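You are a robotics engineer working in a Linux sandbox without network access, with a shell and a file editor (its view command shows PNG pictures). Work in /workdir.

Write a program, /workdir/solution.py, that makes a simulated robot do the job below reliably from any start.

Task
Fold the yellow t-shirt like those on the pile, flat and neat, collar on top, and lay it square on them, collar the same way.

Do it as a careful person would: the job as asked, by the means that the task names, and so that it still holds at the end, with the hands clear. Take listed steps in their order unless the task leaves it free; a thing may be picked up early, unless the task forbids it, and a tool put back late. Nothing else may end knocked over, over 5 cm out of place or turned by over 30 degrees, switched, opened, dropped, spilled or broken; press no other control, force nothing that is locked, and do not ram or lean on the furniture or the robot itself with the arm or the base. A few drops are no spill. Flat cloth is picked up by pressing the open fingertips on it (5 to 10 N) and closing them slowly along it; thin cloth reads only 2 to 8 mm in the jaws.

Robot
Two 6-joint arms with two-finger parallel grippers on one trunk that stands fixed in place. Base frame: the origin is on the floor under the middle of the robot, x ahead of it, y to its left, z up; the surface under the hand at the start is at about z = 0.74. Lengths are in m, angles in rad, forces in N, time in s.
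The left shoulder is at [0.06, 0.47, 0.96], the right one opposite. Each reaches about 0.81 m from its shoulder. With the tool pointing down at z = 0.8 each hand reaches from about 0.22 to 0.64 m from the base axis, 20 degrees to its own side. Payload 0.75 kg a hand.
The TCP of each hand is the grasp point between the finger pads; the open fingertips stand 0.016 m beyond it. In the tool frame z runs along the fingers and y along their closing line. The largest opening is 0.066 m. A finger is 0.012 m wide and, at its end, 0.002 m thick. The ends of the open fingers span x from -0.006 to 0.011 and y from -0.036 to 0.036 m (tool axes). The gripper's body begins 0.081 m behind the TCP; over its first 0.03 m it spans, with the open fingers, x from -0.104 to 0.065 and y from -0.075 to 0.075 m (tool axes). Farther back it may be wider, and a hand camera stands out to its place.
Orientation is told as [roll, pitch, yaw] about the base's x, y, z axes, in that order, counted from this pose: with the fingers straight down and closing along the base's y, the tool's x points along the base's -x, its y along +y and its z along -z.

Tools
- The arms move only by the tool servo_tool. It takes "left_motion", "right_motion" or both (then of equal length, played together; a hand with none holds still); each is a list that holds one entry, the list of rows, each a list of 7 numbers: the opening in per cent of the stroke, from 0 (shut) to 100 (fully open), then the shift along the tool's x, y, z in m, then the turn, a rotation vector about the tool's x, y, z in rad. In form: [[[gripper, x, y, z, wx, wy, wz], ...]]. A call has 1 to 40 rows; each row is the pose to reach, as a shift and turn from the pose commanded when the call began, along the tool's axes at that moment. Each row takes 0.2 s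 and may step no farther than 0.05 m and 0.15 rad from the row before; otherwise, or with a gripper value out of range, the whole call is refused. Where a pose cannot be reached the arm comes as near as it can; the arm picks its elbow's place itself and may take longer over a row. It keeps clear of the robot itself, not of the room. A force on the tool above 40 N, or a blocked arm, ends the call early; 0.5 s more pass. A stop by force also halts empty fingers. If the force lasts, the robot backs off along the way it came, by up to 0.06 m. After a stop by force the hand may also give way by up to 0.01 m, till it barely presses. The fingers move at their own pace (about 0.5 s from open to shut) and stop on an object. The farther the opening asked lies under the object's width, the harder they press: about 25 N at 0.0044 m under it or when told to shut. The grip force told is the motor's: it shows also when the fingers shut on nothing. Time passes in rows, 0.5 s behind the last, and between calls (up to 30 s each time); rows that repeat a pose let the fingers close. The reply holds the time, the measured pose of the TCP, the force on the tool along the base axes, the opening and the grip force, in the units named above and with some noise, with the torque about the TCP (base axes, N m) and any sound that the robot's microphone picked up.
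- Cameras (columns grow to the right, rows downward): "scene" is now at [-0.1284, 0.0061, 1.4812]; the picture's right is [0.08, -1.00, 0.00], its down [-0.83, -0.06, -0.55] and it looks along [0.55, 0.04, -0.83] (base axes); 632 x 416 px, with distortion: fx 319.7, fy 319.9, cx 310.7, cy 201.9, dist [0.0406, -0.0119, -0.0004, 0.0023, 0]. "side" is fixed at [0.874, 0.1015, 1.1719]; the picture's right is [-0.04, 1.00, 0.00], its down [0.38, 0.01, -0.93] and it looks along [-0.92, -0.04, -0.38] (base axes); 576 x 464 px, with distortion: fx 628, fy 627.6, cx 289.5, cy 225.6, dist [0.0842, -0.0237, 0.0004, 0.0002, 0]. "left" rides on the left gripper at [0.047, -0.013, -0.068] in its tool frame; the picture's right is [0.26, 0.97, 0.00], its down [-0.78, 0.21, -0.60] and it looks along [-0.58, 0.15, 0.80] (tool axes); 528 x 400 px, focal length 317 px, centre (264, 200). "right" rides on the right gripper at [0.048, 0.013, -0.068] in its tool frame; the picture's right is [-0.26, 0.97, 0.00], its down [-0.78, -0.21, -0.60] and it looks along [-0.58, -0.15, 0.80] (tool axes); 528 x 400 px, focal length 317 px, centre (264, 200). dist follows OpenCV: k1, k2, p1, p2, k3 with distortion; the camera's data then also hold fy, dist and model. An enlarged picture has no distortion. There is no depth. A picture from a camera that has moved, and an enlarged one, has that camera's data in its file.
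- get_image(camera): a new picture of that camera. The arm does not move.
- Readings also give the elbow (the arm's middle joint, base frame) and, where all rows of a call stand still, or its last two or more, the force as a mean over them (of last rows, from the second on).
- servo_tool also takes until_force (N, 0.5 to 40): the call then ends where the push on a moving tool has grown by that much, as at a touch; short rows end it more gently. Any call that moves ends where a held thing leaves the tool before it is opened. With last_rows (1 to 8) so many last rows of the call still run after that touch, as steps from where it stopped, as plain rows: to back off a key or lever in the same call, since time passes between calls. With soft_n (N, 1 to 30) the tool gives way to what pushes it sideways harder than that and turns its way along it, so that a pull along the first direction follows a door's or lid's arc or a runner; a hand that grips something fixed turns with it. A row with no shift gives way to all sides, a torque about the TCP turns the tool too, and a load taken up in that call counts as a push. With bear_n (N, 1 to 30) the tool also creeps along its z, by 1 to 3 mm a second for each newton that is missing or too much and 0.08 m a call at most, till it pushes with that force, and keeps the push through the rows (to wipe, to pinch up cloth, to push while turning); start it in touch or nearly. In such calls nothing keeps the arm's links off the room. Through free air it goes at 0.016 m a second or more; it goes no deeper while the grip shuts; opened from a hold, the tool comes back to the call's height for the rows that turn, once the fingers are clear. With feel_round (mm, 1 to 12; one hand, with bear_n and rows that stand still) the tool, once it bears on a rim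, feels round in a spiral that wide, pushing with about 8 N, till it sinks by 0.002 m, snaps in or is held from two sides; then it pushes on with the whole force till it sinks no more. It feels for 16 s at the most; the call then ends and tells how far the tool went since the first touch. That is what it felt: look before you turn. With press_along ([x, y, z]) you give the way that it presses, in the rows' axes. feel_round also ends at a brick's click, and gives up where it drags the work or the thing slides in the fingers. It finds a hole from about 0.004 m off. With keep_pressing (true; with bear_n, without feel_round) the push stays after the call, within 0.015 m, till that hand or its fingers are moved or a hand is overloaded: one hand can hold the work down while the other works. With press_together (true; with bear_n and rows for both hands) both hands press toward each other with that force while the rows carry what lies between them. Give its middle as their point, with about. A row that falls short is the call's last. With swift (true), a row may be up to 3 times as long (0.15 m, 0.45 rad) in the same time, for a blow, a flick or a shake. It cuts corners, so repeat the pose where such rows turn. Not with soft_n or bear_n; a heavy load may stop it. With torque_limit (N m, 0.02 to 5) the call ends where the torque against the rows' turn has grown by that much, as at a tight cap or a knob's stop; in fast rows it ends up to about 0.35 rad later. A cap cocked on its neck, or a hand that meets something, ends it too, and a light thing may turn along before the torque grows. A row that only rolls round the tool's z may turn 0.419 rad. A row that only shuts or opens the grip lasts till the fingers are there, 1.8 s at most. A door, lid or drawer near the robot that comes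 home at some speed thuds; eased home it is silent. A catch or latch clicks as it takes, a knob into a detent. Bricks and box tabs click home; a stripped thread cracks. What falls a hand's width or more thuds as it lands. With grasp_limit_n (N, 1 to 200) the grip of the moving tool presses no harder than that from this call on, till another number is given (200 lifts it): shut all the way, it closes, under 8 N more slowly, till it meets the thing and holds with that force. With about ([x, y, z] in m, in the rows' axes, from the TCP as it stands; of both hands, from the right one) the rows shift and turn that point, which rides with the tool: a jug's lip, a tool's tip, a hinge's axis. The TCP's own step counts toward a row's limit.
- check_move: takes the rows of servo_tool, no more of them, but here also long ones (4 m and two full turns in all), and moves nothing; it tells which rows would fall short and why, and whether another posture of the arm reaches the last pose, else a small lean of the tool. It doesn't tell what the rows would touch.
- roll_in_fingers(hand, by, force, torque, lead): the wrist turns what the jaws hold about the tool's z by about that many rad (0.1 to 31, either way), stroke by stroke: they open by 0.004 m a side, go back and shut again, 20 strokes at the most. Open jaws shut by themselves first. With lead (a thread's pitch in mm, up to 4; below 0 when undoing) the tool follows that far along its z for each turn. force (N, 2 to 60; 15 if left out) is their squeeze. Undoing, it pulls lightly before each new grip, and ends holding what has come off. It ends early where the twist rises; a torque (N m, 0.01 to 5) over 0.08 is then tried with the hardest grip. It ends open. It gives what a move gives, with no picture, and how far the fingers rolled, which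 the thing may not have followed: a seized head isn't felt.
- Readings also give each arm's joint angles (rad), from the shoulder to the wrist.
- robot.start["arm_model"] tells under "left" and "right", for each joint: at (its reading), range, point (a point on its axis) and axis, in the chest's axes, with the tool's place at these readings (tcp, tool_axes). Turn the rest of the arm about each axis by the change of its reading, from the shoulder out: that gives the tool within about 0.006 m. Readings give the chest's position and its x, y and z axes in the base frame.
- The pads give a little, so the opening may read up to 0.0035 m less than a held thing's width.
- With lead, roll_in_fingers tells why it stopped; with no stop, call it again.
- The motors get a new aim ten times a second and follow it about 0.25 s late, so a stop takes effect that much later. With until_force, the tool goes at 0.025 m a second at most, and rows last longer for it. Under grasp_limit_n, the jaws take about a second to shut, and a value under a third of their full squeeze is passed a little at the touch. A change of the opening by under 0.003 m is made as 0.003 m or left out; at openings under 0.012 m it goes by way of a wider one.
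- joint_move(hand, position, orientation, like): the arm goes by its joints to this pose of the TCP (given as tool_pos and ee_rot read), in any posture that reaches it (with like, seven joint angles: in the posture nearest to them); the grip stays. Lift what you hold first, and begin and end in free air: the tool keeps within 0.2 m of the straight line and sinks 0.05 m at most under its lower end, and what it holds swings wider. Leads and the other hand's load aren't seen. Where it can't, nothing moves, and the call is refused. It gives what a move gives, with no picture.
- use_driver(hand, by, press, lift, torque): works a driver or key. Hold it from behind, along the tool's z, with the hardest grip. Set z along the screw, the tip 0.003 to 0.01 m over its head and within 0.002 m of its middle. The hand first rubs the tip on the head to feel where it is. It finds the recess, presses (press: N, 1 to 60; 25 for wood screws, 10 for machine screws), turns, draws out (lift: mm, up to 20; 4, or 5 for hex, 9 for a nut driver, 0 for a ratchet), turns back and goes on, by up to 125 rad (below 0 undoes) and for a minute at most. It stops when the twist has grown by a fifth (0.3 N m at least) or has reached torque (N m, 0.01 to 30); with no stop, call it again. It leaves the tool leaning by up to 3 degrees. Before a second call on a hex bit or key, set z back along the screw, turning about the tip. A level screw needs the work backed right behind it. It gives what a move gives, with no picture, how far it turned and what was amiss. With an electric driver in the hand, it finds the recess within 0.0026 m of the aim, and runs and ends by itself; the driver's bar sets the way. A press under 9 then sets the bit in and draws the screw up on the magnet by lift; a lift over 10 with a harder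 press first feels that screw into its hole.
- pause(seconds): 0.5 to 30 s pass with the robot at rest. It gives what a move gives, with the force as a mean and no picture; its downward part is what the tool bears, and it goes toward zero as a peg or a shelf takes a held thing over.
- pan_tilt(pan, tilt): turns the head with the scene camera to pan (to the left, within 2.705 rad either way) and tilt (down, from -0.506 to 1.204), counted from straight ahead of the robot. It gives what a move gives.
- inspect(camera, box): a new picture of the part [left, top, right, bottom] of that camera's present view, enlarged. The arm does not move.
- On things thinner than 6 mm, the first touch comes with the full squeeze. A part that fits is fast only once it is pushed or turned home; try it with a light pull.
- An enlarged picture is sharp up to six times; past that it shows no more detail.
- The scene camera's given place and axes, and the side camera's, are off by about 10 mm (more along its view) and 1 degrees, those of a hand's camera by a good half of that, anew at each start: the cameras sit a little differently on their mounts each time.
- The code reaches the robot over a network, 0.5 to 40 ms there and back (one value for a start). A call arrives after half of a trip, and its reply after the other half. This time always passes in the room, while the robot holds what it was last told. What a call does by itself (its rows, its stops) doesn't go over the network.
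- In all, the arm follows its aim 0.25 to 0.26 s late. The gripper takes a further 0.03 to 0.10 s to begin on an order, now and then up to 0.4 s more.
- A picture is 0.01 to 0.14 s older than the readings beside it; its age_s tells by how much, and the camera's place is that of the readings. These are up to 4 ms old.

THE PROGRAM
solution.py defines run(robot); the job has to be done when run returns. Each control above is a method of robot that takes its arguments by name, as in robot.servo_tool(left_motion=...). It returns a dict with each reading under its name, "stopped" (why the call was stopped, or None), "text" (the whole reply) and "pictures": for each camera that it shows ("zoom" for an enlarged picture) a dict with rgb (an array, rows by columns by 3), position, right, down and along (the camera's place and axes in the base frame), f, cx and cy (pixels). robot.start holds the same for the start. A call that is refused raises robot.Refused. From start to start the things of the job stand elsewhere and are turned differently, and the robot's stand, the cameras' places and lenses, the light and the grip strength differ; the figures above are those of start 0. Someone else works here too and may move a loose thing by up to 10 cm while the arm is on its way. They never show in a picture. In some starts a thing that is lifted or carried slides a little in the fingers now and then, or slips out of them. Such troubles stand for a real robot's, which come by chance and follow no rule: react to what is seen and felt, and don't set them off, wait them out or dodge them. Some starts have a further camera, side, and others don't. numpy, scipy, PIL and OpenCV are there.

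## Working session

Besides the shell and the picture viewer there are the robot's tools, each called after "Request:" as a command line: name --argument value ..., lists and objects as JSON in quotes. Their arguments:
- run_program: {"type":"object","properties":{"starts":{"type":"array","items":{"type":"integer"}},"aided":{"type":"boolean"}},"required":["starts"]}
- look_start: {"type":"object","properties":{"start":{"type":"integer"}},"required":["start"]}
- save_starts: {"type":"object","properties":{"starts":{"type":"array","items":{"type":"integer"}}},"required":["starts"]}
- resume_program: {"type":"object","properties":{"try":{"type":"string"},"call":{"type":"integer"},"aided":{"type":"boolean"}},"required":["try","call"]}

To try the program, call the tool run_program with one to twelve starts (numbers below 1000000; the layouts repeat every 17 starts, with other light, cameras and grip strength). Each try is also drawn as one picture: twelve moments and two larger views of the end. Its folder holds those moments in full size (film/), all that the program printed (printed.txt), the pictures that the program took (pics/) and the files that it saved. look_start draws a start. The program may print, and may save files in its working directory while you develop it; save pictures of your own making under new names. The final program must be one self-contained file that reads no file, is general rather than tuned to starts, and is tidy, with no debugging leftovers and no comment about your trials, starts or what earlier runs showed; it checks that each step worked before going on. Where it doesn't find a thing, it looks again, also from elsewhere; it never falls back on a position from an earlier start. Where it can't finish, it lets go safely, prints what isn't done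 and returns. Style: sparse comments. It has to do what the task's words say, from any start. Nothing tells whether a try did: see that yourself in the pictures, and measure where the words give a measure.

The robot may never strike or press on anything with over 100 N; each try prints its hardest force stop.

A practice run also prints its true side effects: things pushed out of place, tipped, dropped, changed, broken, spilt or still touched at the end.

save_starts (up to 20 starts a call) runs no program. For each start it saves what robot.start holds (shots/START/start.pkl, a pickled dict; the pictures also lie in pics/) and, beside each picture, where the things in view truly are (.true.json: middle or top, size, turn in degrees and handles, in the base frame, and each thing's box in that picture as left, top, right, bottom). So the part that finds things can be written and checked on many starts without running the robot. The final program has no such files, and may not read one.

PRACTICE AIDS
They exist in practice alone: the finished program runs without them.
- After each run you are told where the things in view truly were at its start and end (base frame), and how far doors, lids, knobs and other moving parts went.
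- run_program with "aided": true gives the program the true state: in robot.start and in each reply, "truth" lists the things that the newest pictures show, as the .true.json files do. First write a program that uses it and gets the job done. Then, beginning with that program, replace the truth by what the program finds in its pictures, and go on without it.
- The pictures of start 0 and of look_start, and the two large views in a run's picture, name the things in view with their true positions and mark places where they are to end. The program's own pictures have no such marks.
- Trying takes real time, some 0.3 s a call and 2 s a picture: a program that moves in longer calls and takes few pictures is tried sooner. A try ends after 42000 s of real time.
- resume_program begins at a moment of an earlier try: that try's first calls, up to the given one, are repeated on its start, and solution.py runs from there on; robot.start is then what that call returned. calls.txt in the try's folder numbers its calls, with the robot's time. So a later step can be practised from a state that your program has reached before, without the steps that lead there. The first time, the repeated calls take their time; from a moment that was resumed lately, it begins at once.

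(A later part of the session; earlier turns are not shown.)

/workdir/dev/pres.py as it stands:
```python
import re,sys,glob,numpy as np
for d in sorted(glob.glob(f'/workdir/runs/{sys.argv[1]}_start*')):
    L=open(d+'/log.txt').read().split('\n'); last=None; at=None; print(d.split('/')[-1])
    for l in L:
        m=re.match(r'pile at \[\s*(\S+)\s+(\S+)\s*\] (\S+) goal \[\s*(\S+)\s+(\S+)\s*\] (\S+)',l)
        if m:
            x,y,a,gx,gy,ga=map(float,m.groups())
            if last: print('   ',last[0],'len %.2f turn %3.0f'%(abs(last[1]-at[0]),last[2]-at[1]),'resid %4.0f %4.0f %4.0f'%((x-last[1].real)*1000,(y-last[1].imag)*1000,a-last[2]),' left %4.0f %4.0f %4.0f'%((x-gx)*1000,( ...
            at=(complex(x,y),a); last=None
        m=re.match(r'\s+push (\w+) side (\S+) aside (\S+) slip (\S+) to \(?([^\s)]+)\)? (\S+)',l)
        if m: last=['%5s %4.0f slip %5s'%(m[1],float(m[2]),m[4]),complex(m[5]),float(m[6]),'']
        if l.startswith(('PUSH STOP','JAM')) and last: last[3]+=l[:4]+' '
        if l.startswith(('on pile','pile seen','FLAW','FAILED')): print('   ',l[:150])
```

View /workdir/dev/s.png

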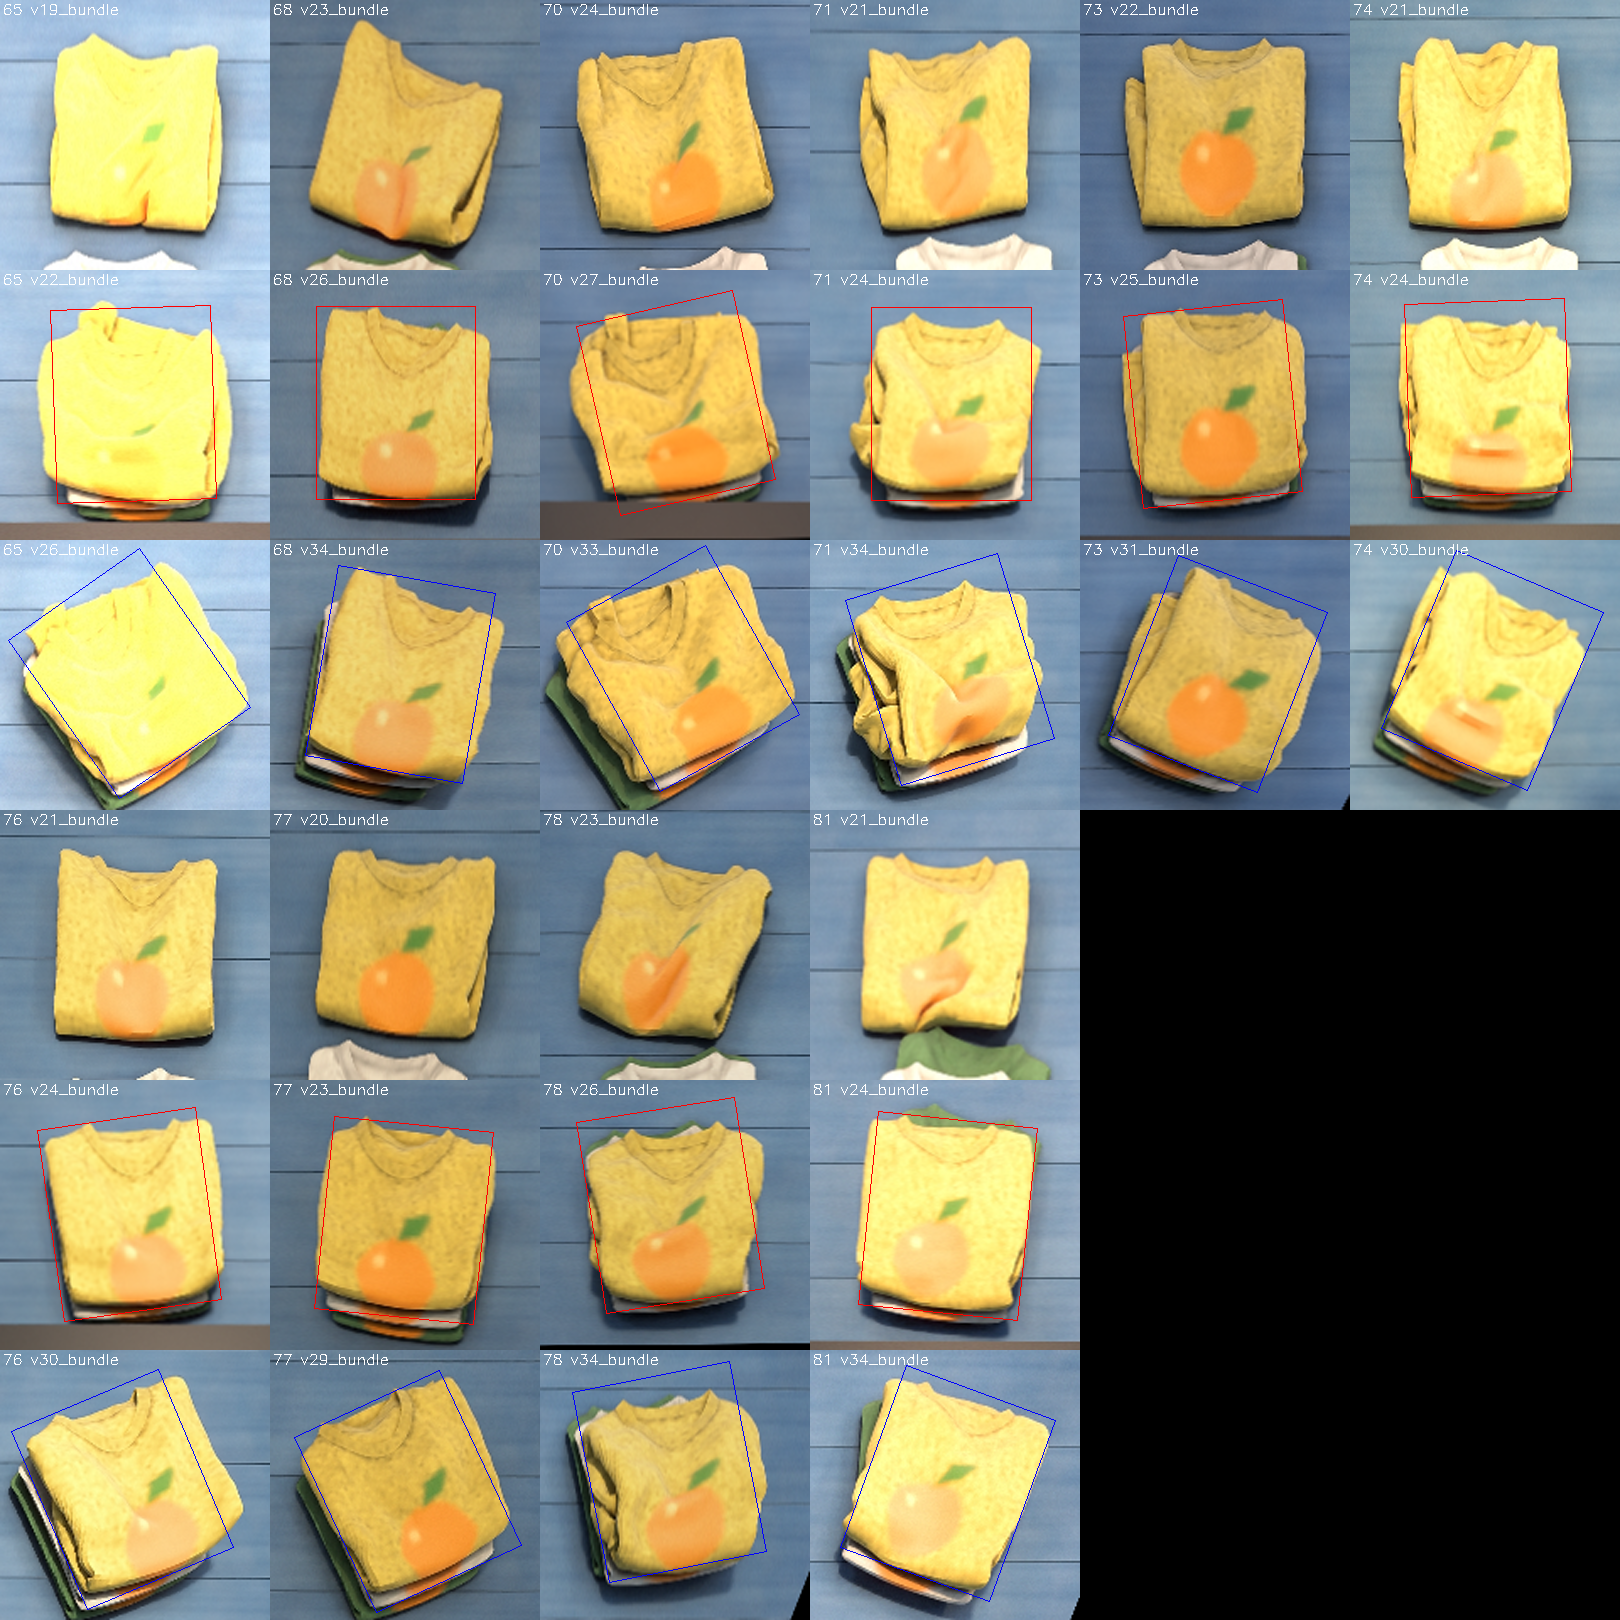

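```bash
cd /workdir/dev; python3 pres.py 025 | awk '/^025/{p=($1~/start(86|92|98|88|97)/)} p' | grep -v JAM | cut -c1-90; for s in 86 92 98; do grep "pile at" ../runs/025_start$s/log.txt | tail -1; done
```

```text
025_start86
    right   90 slip  -0.2 len 0.45 turn -26 resid  -33   -2   -4  left  -24   -6    0 
    right   90 slip -0.16 len 0.06 turn  -0 resid   -8   -2    0  left  -22   52    0 
     left  -90 slip  0.16 len 0.06 turn   2 resid   -8    2   -2  left  -20   -6    0 
     left  -90 slip  0.01 len 0.18 turn   5 resid   -3    3   -2  left  -86  268  -27 
    right  -90 slip  0.04 len 0.28 turn  25 resid   -1   -7   -5  left  -11  -11   -7 
    right   90 slip -0.12 len 0.46 turn -26 resid  -38    5    6  left  -23    3    3 
     left  -90 slip  0.09 len 0.20 turn   5 resid   -8    0    0  left  -71  262  -23 
    right  -90 slip -0.05 len 0.27 turn  23 resid   10   -5   -7  left    3   -4   -7 
025_start88
    right  180 slip  -0.0 len 0.10 turn  -3 resid  -19   18   -7  left   11 -324    3 
    right   90 slip   0.0 len 0.33 turn   0 resid   17    1   -3  left   12    6    0 
    FAILED a move was stopped
     left  -90 slip   0.1 len 0.15 turn  17 resid    3  -10   -5  left  -82  166    1 
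    right  -90 slip  0.17 len 0.18 turn   5 resid   -8  -14   -5  left  -12  -12    1 
025_start92
    right   90 slip  0.13 len 0.31 turn  36 resid    8    6    6  left   54 -153   20 
    right   90 slip  0.13 len 0.17 turn -19 resid   19    3    2  left   17    7    3 
     left  -90 slip  0.09 len 0.21 turn   6 resid    2    1    0  left    9  270   31 
    right  -90 slip  0.03 len 0.27 turn -31 resid  -21    8   -4  left  -20   10   -4 
    right   90 slip  0.13 len 0.25 turn  37 resid    6    7   -1  left   49 -201   10 
    right   90 slip  0.14 len 0.21 turn -12 resid   20    5    1  left   22   11   -1 
     left  -90 slip -0.16 len 0.02 turn   0 resid    4   -5    0  left   24   -9   -1 
    right  180 slip -0.16 len 0.03 turn  -4 resid  -19   -3    3  left  -25   -6   -2 
    right   90 slip -0.16 len 0.06 turn   2 resid   -5    8    2  left  -20   62    2 
     left  -90 slip  0.16 len 0.06 turn   0 resid    3   -5    2  left   -6   -2    4 
     left  -90 slip   0.1 len 0.23 turn  13 resid    4   -2    1  left    2  247   39 
    right  -90 slip -0.05 len 0.25 turn -37 resid  -14    0   -3  left  -19   -4   -1 
025_start97
    right  180 slip  -0.0 len 0.09 turn  -2 resid  -20   -9    3  left    9 -369    3 
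     left  -90 slip  0.11 len 0.21 turn  18 resid  -14   -4   -4  left  -74  147   16 
    right  -90 slip  0.14 len 0.17 turn  -9 resid  -21  -11   -4  left  -30  -18    3 
    right  -90 slip  0.16 len 0.07 turn  -2 resid   -6   -6   -3  left  -19  -97   -2 
    right  180 slip -0.08 len 0.08 turn  -2 resid  -22   -8    4  left    6 -354    4 
     left  180 slip  0.16 len 0.03 turn   4 resid   -6    1   -3  left   -9   -1    6 
025_start98
    right  180 slip  0.01 len 0.17 turn  10 resid  -14   23   -5  left  -12 -307  -17 
    right   90 slip  0.11 len 0.31 turn  18 resid   20    4   -2  left   28   11   -1 
     left  -90 slip -0.16 len 0.08 turn   0 resid   11    1    2  left   26  -63    1 
    right   90 slip  0.16 len 0.06 turn   0 resid    8    3    2  left   23   -0    3 
     left  -90 slip  0.19 len 0.23 turn  20 resid  -19  -10   -1  left  -71  158   44 
    right  -90 slip  0.03 len 0.27 turn -31 resid  -10   -4   -3  left  -31 -108   10 
    right   90 slip -0.01 len 0.11 turn  -9 resid    0   12    5  left   -2    5    6 
    right  180 slip  0.01 len 0.16 turn   5 resid  -17   13   -2  left  -19 -321  -13 
    right   90 slip  0.09 len 0.32 turn   9 resid    4    6    1  left    5    0   -3 
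     left  -90 slip  0.19 len 0.24 turn  21 resid  -18   -3   -2  left  -94  145   41 
    right  -90 slip  0.05 len 0.27 turn -23 resid  -11   -4   -5  left  -48 -122   13 
    right   90 slip  -0.1 len 0.13 turn -15 resid  -11   19    3  left  -11   23    1 
    right  -90 slip  0.16 len 0.01 turn   0 resid   -4   -6   -3  left  -18    3   -2 
pile at [ 0.414 -0.455] 23 goal [ 0.411 -0.451] 30 {'left': np.float64(-0.02624999999999975), 'right': np.float64(-0.10325000000000029)}
pile at [ 0.371 -0.473] -23 goal [ 0.39  -0.469] -22 {'left': np.float64(0.00699999999999985), 'right': np.float64(0.0139999999999997)}
pile at [ 0.482 -0.375] -24 goal [ 0.5   -0.378] -22 {'left': np.float64(0.001750000000000895), 'right': np.float64(-0.08925000000000088)}
```

```bash
cd /workdir/dev; for s in 62 65 68 70 71 74 78; do echo == $s; grep -E "refit|profile|flap from|tuck" ../runs/024_start$s/log.txt | awk '/profile/{a[n++%2]=$0; next} /refit/{print;next} /flap/{print; next} {print a[0]; print a[1]; print} END{print a[0]; print a[1]}' | cut -c1-120; done; python3 big.py 024 'fold_sides|fold_flap' 7 260 62 70 68
```

```text
== 62
refit [ 0.265 -0.012] -178.5
   flap from -0.123 0.211 at [-0.108  0.004] edge 0.102
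   flap from -0.123 0.154 at [-0.108  0.052] edge 0.116
   profile left [86, 88, 88, 90, 91, 92, 101, 102]
   profile right [89, 91, 87, 86, 84, 83, 84, 73]
tuck left [-0.368 -0.102]
   profile left [87, 88, 90, 93, 97, 106, 120, 124]
   profile right [89, 91, 88, 86, 81, 76, 72, 57]
tuck left [-0.367 -0.124]
   profile left [86, 89, 92, 96, 99, 104, 109, 108]
   profile right [89, 90, 88, 84, 79, 74, 68, 53]
tuck left [-0.332 -0.109]
   profile left [86, 89, 94, 99, 103, 108, 114, 116]
   profile right [89, 90, 86, 82, 75, 66, 58, 41]
== 65
refit [0.264 0.062] 173.6
   flap from -0.128 0.207 at [-0.113 -0.003] edge 0.106
   flap from -0.116 0.16 at [-0.099  0.047] edge 0.11
   profile left [88, 89, 88, 85, 86, 86, 87, 78]
   profile right [85, 86, 84, 84, 84, 83, 82, 81]
== 68
refit [0.26  0.018] 177.6
   flap from -0.123 0.166 at [-0.108 -0.044] edge 0.107
   flap from -0.117 0.162 at [-0.1    0.045] edge 0.118
   profile left [83, 84, 82, 84, 88, 90, 96, 97]
   profile right [94, 95, 93, 93, 91, 88, 87, 79]
== 70
refit [ 0.258 -0.016] -176.0
   flap from -0.125 0.196 at [-0.113 -0.015] edge 0.103
   flap from -0.122 0.164 at [-0.106  0.044] edge 0.117
   profile left [104, 104, 103, 99, 97, 92, 92, 85]
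   profile right [84, 84, 85, 89, 88, 95, 96, 93]
tuck left [-0.078 -0.105]
   profile left [110, 108, 106, 105, 102, 100, 98, 93]
   profile right [75, 80, 84, 88, 88, 93, 94, 92]
tuck left [-0.022 -0.111]
   profile left [113, 116, 115, 111, 108, 104, 99, 91]
   profile right [67, 72, 78, 82, 83, 91, 92, 90]
tuck left [-0.081 -0.117]
   profile left [123, 116, 117, 117, 115, 112, 107, 97]
   profile right [59, 66, 74, 78, 79, 87, 87, 83]
== 71
refit [0.264 0.002] 179.4
   flap from -0.128 0.177 at [-0.113 -0.031] edge 0.101
   flap from -0.117 0.161 at [-0.101  0.045] edge 0.111
   profile left [84, 83, 81, 80, 78, 74, 71, 74]
   profile right [89, 87, 84, 82, 83, 84, 90, 90]
== 74
refit [0.262 0.004] 179.3
   flap from -0.126 0.167 at [-0.112 -0.04 ] edge 0.099
   flap from -0.116 0.156 at [-0.101  0.05 ] edge 0.113
   profile left [78, 78, 79, 84, 86, 87, 92, 92]
   profile right [87, 89, 88, 86, 85, 85, 86, 85]
== 78
refit [0.264 0.01 ] 179.1
   flap from -0.129 0.17 at [-0.115 -0.038] edge 0.099
   flap from -0.116 0.153 at [-0.101  0.052] edge 0.119
   profile left [79, 82, 82, 83, 86, 85, 85, 82]
   profile right [92, 94, 91, 88, 87, 87, 86, 85]
```

View /workdir/dev/s.png

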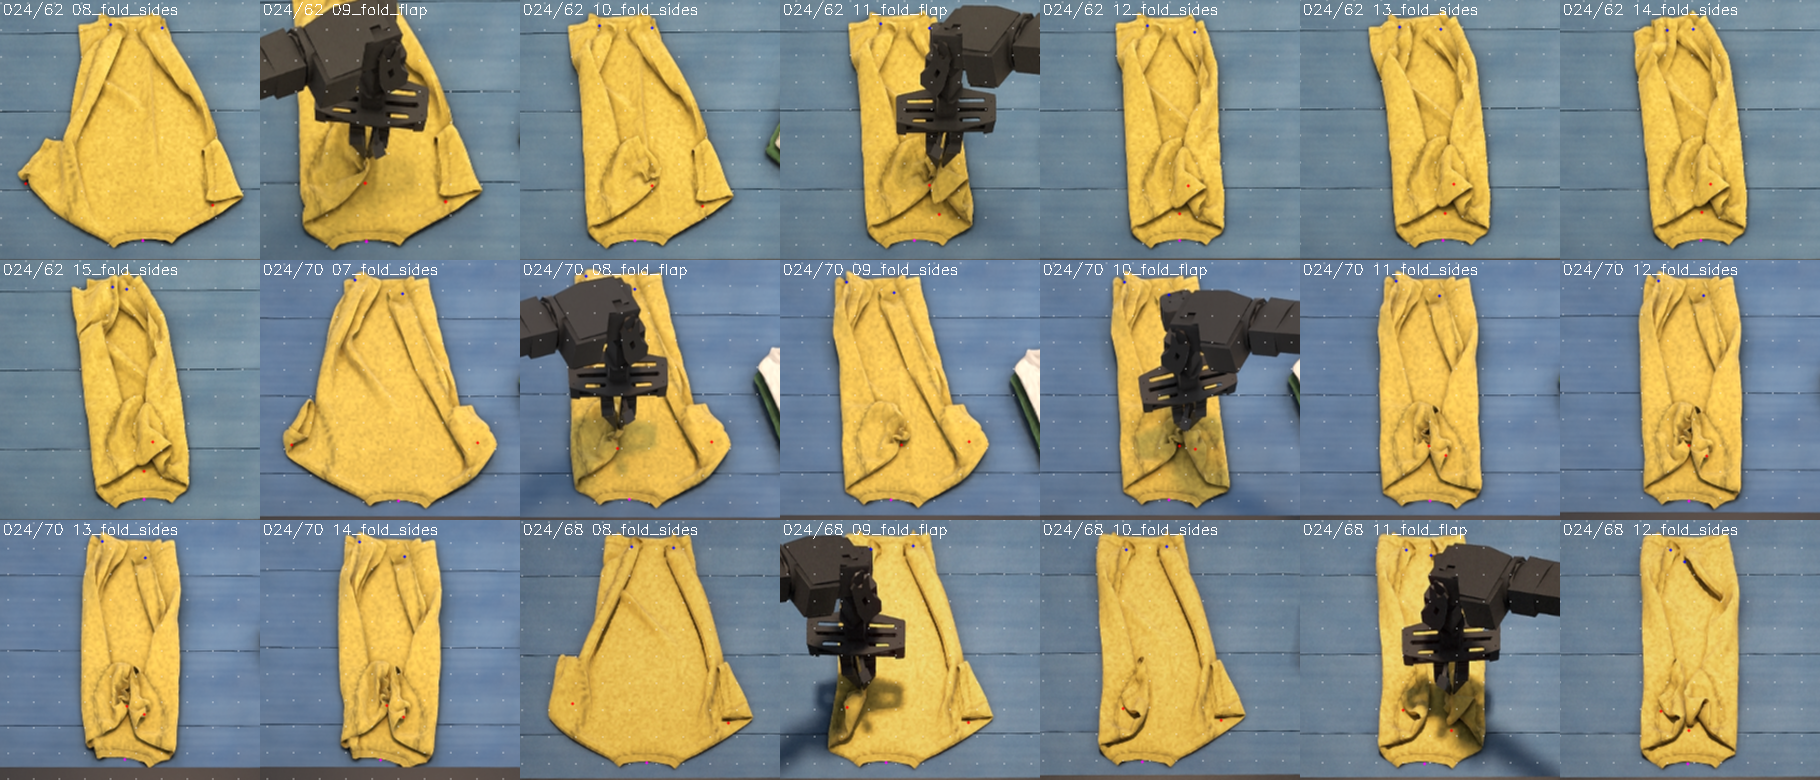

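```bash
cd /workdir/dev; wc -l core.py e1.py see.py shape.py act.py push.py job.py; cat mk.sh fin.sh; cat core.py
```

```text
  249 core.py
   54 e1.py
  261 see.py
  140 shape.py
  217 act.py
   85 push.py
  501 job.py
 1507 total
#!/bin/bash
# usage: mk.sh file...   (concatenated into solution.py)
cd /workdir/dev; cat "$@" > ../solution.py; python3 -m py_compile ../solution.py && echo built
#!/bin/bash
cd /workdir/dev; cat core.py see.py shape.py act.py push.py job.py | grep -v '#D$' | python3 -c "
import sys,re
s=sys.stdin.read()
s=re.sub(r'\n{4,}','\n\n\n',s); s=re.sub(r'\n\n\n(    )',r'\n\n\1',s)
open('../solution.py','w').write(s)"; python3 -m py_compile ../solution.py && echo built; python3 -m pyflakes ../solution.py 2>/dev/null
import cv2
import numpy as np
from scipy.optimize import least_squares
from scipy.spatial import cKDTree
from scipy.spatial.transform import Rotation as Rot

HANDS = ('left', 'right')
SIDE = {'left': 1.0, 'right': -1.0}
DOWN = np.diag([-1.0, 1.0, -1.0])
UP = np.array([0.0, 0.0, 1.0])
TABLE = 0.74
PILE_TOP = TABLE + 0.042


class Setback(Exception):
    """A step has not worked."""


def A(*v):
    return np.array(v, float)


def unit(v):
    v = np.asarray(v, float)
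    return v / (np.linalg.norm(v) + 1e-12)


def heading(v):
    return np.arctan2(v[1], v[0])


def way(angle):
    return A(np.cos(angle), np.sin(angle))


def wrap(angle):
    return (angle + np.pi) % (2 * np.pi) - np.pi


def turn(v):
    return Rot.from_rotvec(v).as_matrix()


def tool(yaw=0.0, lean=(0.0, 0.0)):
    """Fingers down, turned by yaw, then their tips leaned toward the level vector lean (rad)."""
    return turn([lean[1], -lean[0], 0]) @ turn([0, 0, yaw]) @ DOWN


def edge_tool(h, yaw, tilt, roll=0.0):
    """Fingers tilted from the hand's own side across the heading yaw, one above the other unless rolled."""
    return tool(yaw + roll, tilt * way(yaw - SIDE[h] * np.pi / 2))


def project(cam, pts):
    q = np.asarray(pts, float) - cam['position']
    z = q @ cam['along']
    x, y = q @ cam['right'] / z, q @ cam['down'] / z
    if cam.get('dist') is not None:
        k1, k2, p1, p2, k3 = cam['dist']
        r = np.minimum(x * x + y * y, 2.5)
        g = 1 + r * (k1 + r * (k2 + r * k3))
        x, y = x * g + 2 * p1 * x * y + p2 * (r + 2 * x * x), y * g + p1 * (r + 2 * y * y) + 2 * p2 * x * y
    return np.stack([cam['f'] * x + cam['cx'], cam.get('fy', cam['f']) * y + cam['cy']], -1)


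def rays(cam, px):
    px = np.asarray(px, float)
    K = np.array([[cam['f'], 0, cam['cx']], [0, cam.get('fy', cam['f']), cam['cy']], [0, 0, 1]])
    d = cam.get('dist')
    n = cv2.undistortPoints(px.reshape(-1, 1, 2), K, None if d is None else np.asarray(d, float)).reshape(px.shape)
    return n[..., :1] * cam['right'] + n[..., 1:] * cam['down'] + cam['along']


def on_plane(cam, px, z):
    d = rays(cam, px)
    return cam['position'] + d * ((z - cam['position'][2]) / d[..., 2:])


def shoulder(h):
    return A(0.06, 0.47 * SIDE[h], 0.96)


def misreading(h, p, R, zeros):
    """Shift and turn of the tool from its reading, for these errors in the zeros of the arm's first five joints."""
    root, wrist = shoulder(h), p - 0.2 * R[:, 2]
    across = unit(np.cross(UP, wrist - root))
    raised = np.arccos(min(np.linalg.norm(wrist - root) / 0.606, 1))
    elbow = root + 0.306 * turn(-raised * across) @ unit(wrist - root)
    forearm = unit(wrist - elbow)
    axes = A(UP, across, across, forearm, unit(np.cross(forearm, R[:, 2])))
    return zeros @ np.cross(axes, p - A(root, root, elbow, wrist, wrist)), zeros @ axes


def slack(h, p, R):
    """How far (m) the wrist stays inside the arm's reach at this tool pose."""
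    w = p - 0.2 * R[:, 2] - shoulder(h)
    droop = max(0.0, 0.16 - np.arctan2(w[2], np.hypot(w[0], w[1])))
    return min(0.588, 0.6 * np.cos(droop)) - np.linalg.norm(w)


def outward(h, p):
    return unit(p[:2] - shoulder(h)[:2])


def in_reach(h, p, R):
    """R, leaned away from the shoulder by as little as brings p into reach."""
    if slack(h, p, R) >= 0:
        return R
    out = unit(p - shoulder(h))
    axis = unit(np.cross(R[:, 2], out))
    lo, hi = 0.0, np.arccos(np.clip(R[:, 2] @ out, -1, 1))
    for _ in range(12):
        mid = (lo + hi) / 2
        lo, hi = (lo, mid) if slack(h, p, turn(axis * mid) @ R) >= 0 else (mid, hi)
    return turn(axis * hi) @ R


BODY = np.array([[0.075, 0.03, -0.055], [0.075, -0.03, -0.055], [-0.104, 0.03, -0.081], [-0.104, -0.03, -0.081],
                 [0.02, 0.075, -0.081], [0.02, -0.075, -0.081], [-0.04, 0.075, -0.081], [-0.04, -0.075, -0.081],
                 [0, 0.04, 0.016], [0, -0.04, 0.016]])


def platform_gap(p, R):
    q = p + BODY @ R.T
    return np.maximum(q[:, 0] - 0.185, q[:, 2] - 0.845).min()


def pinch_pose(h, xy, yaw, z=TABLE):
    """TCP pose with both fingertips level on xy, turned as nearly to yaw as the reach allows."""
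    home = heading(outward(h, xy))
    yaw = home + (yaw - home + np.pi / 2) % np.pi - np.pi / 2
    best = None
    for dy in sorted(np.arange(-2.4, 2.41, 0.08), key=abs):
        y = yaw + dy
        if abs(y - home) > 1.9 or (best and best[0] < abs(dy)):
            continue
        for lean in sorted(np.arange(-0.45, 0.76, 0.05), key=abs):
            R = tool(y, lean * way(y))
            p = A(xy[0], xy[1], z + 0.008 * abs(np.sin(lean))) - 0.016 * R[:, 2]
            s = min(slack(h, p, R), slack(h, p + A(0, 0, 0.05), R), platform_gap(p, R))
            cost = abs(dy) + abs(lean) * 0.8 + 100 * max(0, -s)
            if best is None or cost < best[0]:
                best = (cost, p, R)
            if s >= 0:
                break
    return best[1:]


def pinch_yaw(h, xy, yaw):
    R = pinch_pose(h, xy, yaw)[1]
    return heading([R[1, 1], -R[0, 1]])


def no_longer(v, most):
    return v * min(1.0, most / (np.linalg.norm(v) + 1e-12))


class Arms:
    """Moves the hands by their true poses, which differ from the readings by the errors of the joints' zeros."""

    def __init__(self, robot):
        self.robot = robot
        self.r = robot.start
        self.zeros = {h: np.zeros(5) for h in HANDS}
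        self.sent = {h: self.reading(h) for h in HANDS}
        self.grip = {h: 100.0 for h in HANDS}

    def reading(self, h):
        return np.array(self.r[h + '_tool_pos']), Rot.from_euler('xyz', self.r[h + '_ee_rot']).as_matrix() @ DOWN

    def true(self, h, p, R):
        shift, twist = misreading(h, p, R, self.zeros[h])
        return p + shift, turn(twist) @ R

    def as_read(self, h, p, R):
        guess = p, R
        for _ in range(3):
            shift, twist = misreading(h, *guess, self.zeros[h])
            guess = p - shift, turn(-twist) @ R
        return guess

    def pose(self, h):
        return self.true(h, *self.reading(h))

    def pos(self, h):
        return self.pose(h)[0]

    def aim(self, h):
        return self.true(h, *self.sent[h])

    def astray(self, h):
        (p, R), (q, S) = self.reading(h), self.sent[h]
        return np.linalg.norm(p - q) > 0.03 or Rot.from_matrix(R.T @ S).magnitude() > 0.08

    def orders(self, h, path, scale):
        """The path as the motors have to read it, with no step longer than a row allows."""
        p, R = self.sent[h]
        for *pose, grip in path:
            q, S = self.as_read(h, *pose)
            p, R = p + no_longer(q - p, 0.0495 * scale), R @ turn(no_longer(Rot.from_matrix(R.T @ S).as_rotvec(), 0.148 * scale))
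            yield p, R, grip

    def play(self, paths, **kw):
        """paths: hand -> equally long lists of (position, rotation, opening). Gives whether they were played to the end."""
        paths = {h: list(self.orders(h, path, 3 if kw.get('swift') else 1)) for h, path in paths.items()}
        while all(paths.values()):
            rows = {h: np.array([[g, *self.sent[h][1].T @ (p - self.sent[h][0]), *Rot.from_matrix(self.sent[h][1].T @ R).as_rotvec()]
                                 for p, R, g in path[:40]]) for h, path in paths.items()}
            n = min(np.r_[np.linalg.norm(r[:, 4:], axis=1) > 2.6, True].argmax() for r in rows.values())
            began = self.r['t']
            self.r = self.robot.servo_tool(**{h + '_motion': [r[:n].tolist()] for h, r in rows.items()}, **kw)
            for h, path in paths.items():
                self.sent[h], self.grip[h] = path[n - 1][:2], path[n - 1][2]
            paths = {h: path[n:] for h, path in paths.items()}
            if self.r['t'] - began < 0.2 * n + 0.4 and not self.r['stopped']: log('SHORT', n, self.r['t'] - began, self.r['text'][-300:])  #D
            if self.r['stopped'] or self.r['t'] - began < 0.2 * n + 0.4:
                self.sent.update({h: self.reading(h) for h in paths})
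                return False
        return True

    def go(self, legs, step=0.046, **kw):
        """legs: list of {hand: (position, rotation, opening)}; None keeps a value. A leg may hold 'step' or 'rows'."""
        if isinstance(legs, dict):
            legs = [legs]
        hands = [h for h in HANDS if any(h in leg for leg in legs)]
        now = {h: (*self.aim(h), self.grip[h]) for h in hands}
        paths = {h: [] for h in hands}
        spin = 0.4 if kw.get('swift') else 0.133
        for leg in legs:
            to = {h: tuple(n if v is None else v for v, n in zip((*leg.get(h, ()), None, None, None), now[h])) for h in hands}
            w = {h: Rot.from_matrix(now[h][1].T @ to[h][1]).as_rotvec() for h in hands}

            def at(h, t):
                p = now[h][0] + t * (to[h][0] - now[h][0])
                return p, in_reach(h, p, now[h][1] @ turn(t * w[h])), now[h][2] + t * (to[h][2] - now[h][2])

            ts = np.linspace(0, 1, 25)
            cost = np.full(24, leg.get('rows', 1) / 24.0)
            for h in hands:
                fine = [at(h, t) for t in ts]
                fine[0] = now[h]
                ang = Rot.from_matrix([u[1].T @ v[1] for u, v in zip(fine, fine[1:])]).magnitude()
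                cost = np.maximum(cost, np.maximum(ang / leg.get('spin', spin), np.linalg.norm(to[h][0] - now[h][0]) / 24 / leg.get('step', step)))
            total = np.r_[0, np.cumsum(cost)]
            n = int(np.ceil(total[-1] - 1e-6))
            for h in hands:
                paths[h] += [at(h, t) for t in np.interp(np.arange(1, n + 1) / n * total[-1], total, ts)]
            now = {h: paths[h][-1] for h in hands}
        return self.play(paths, **kw)
```

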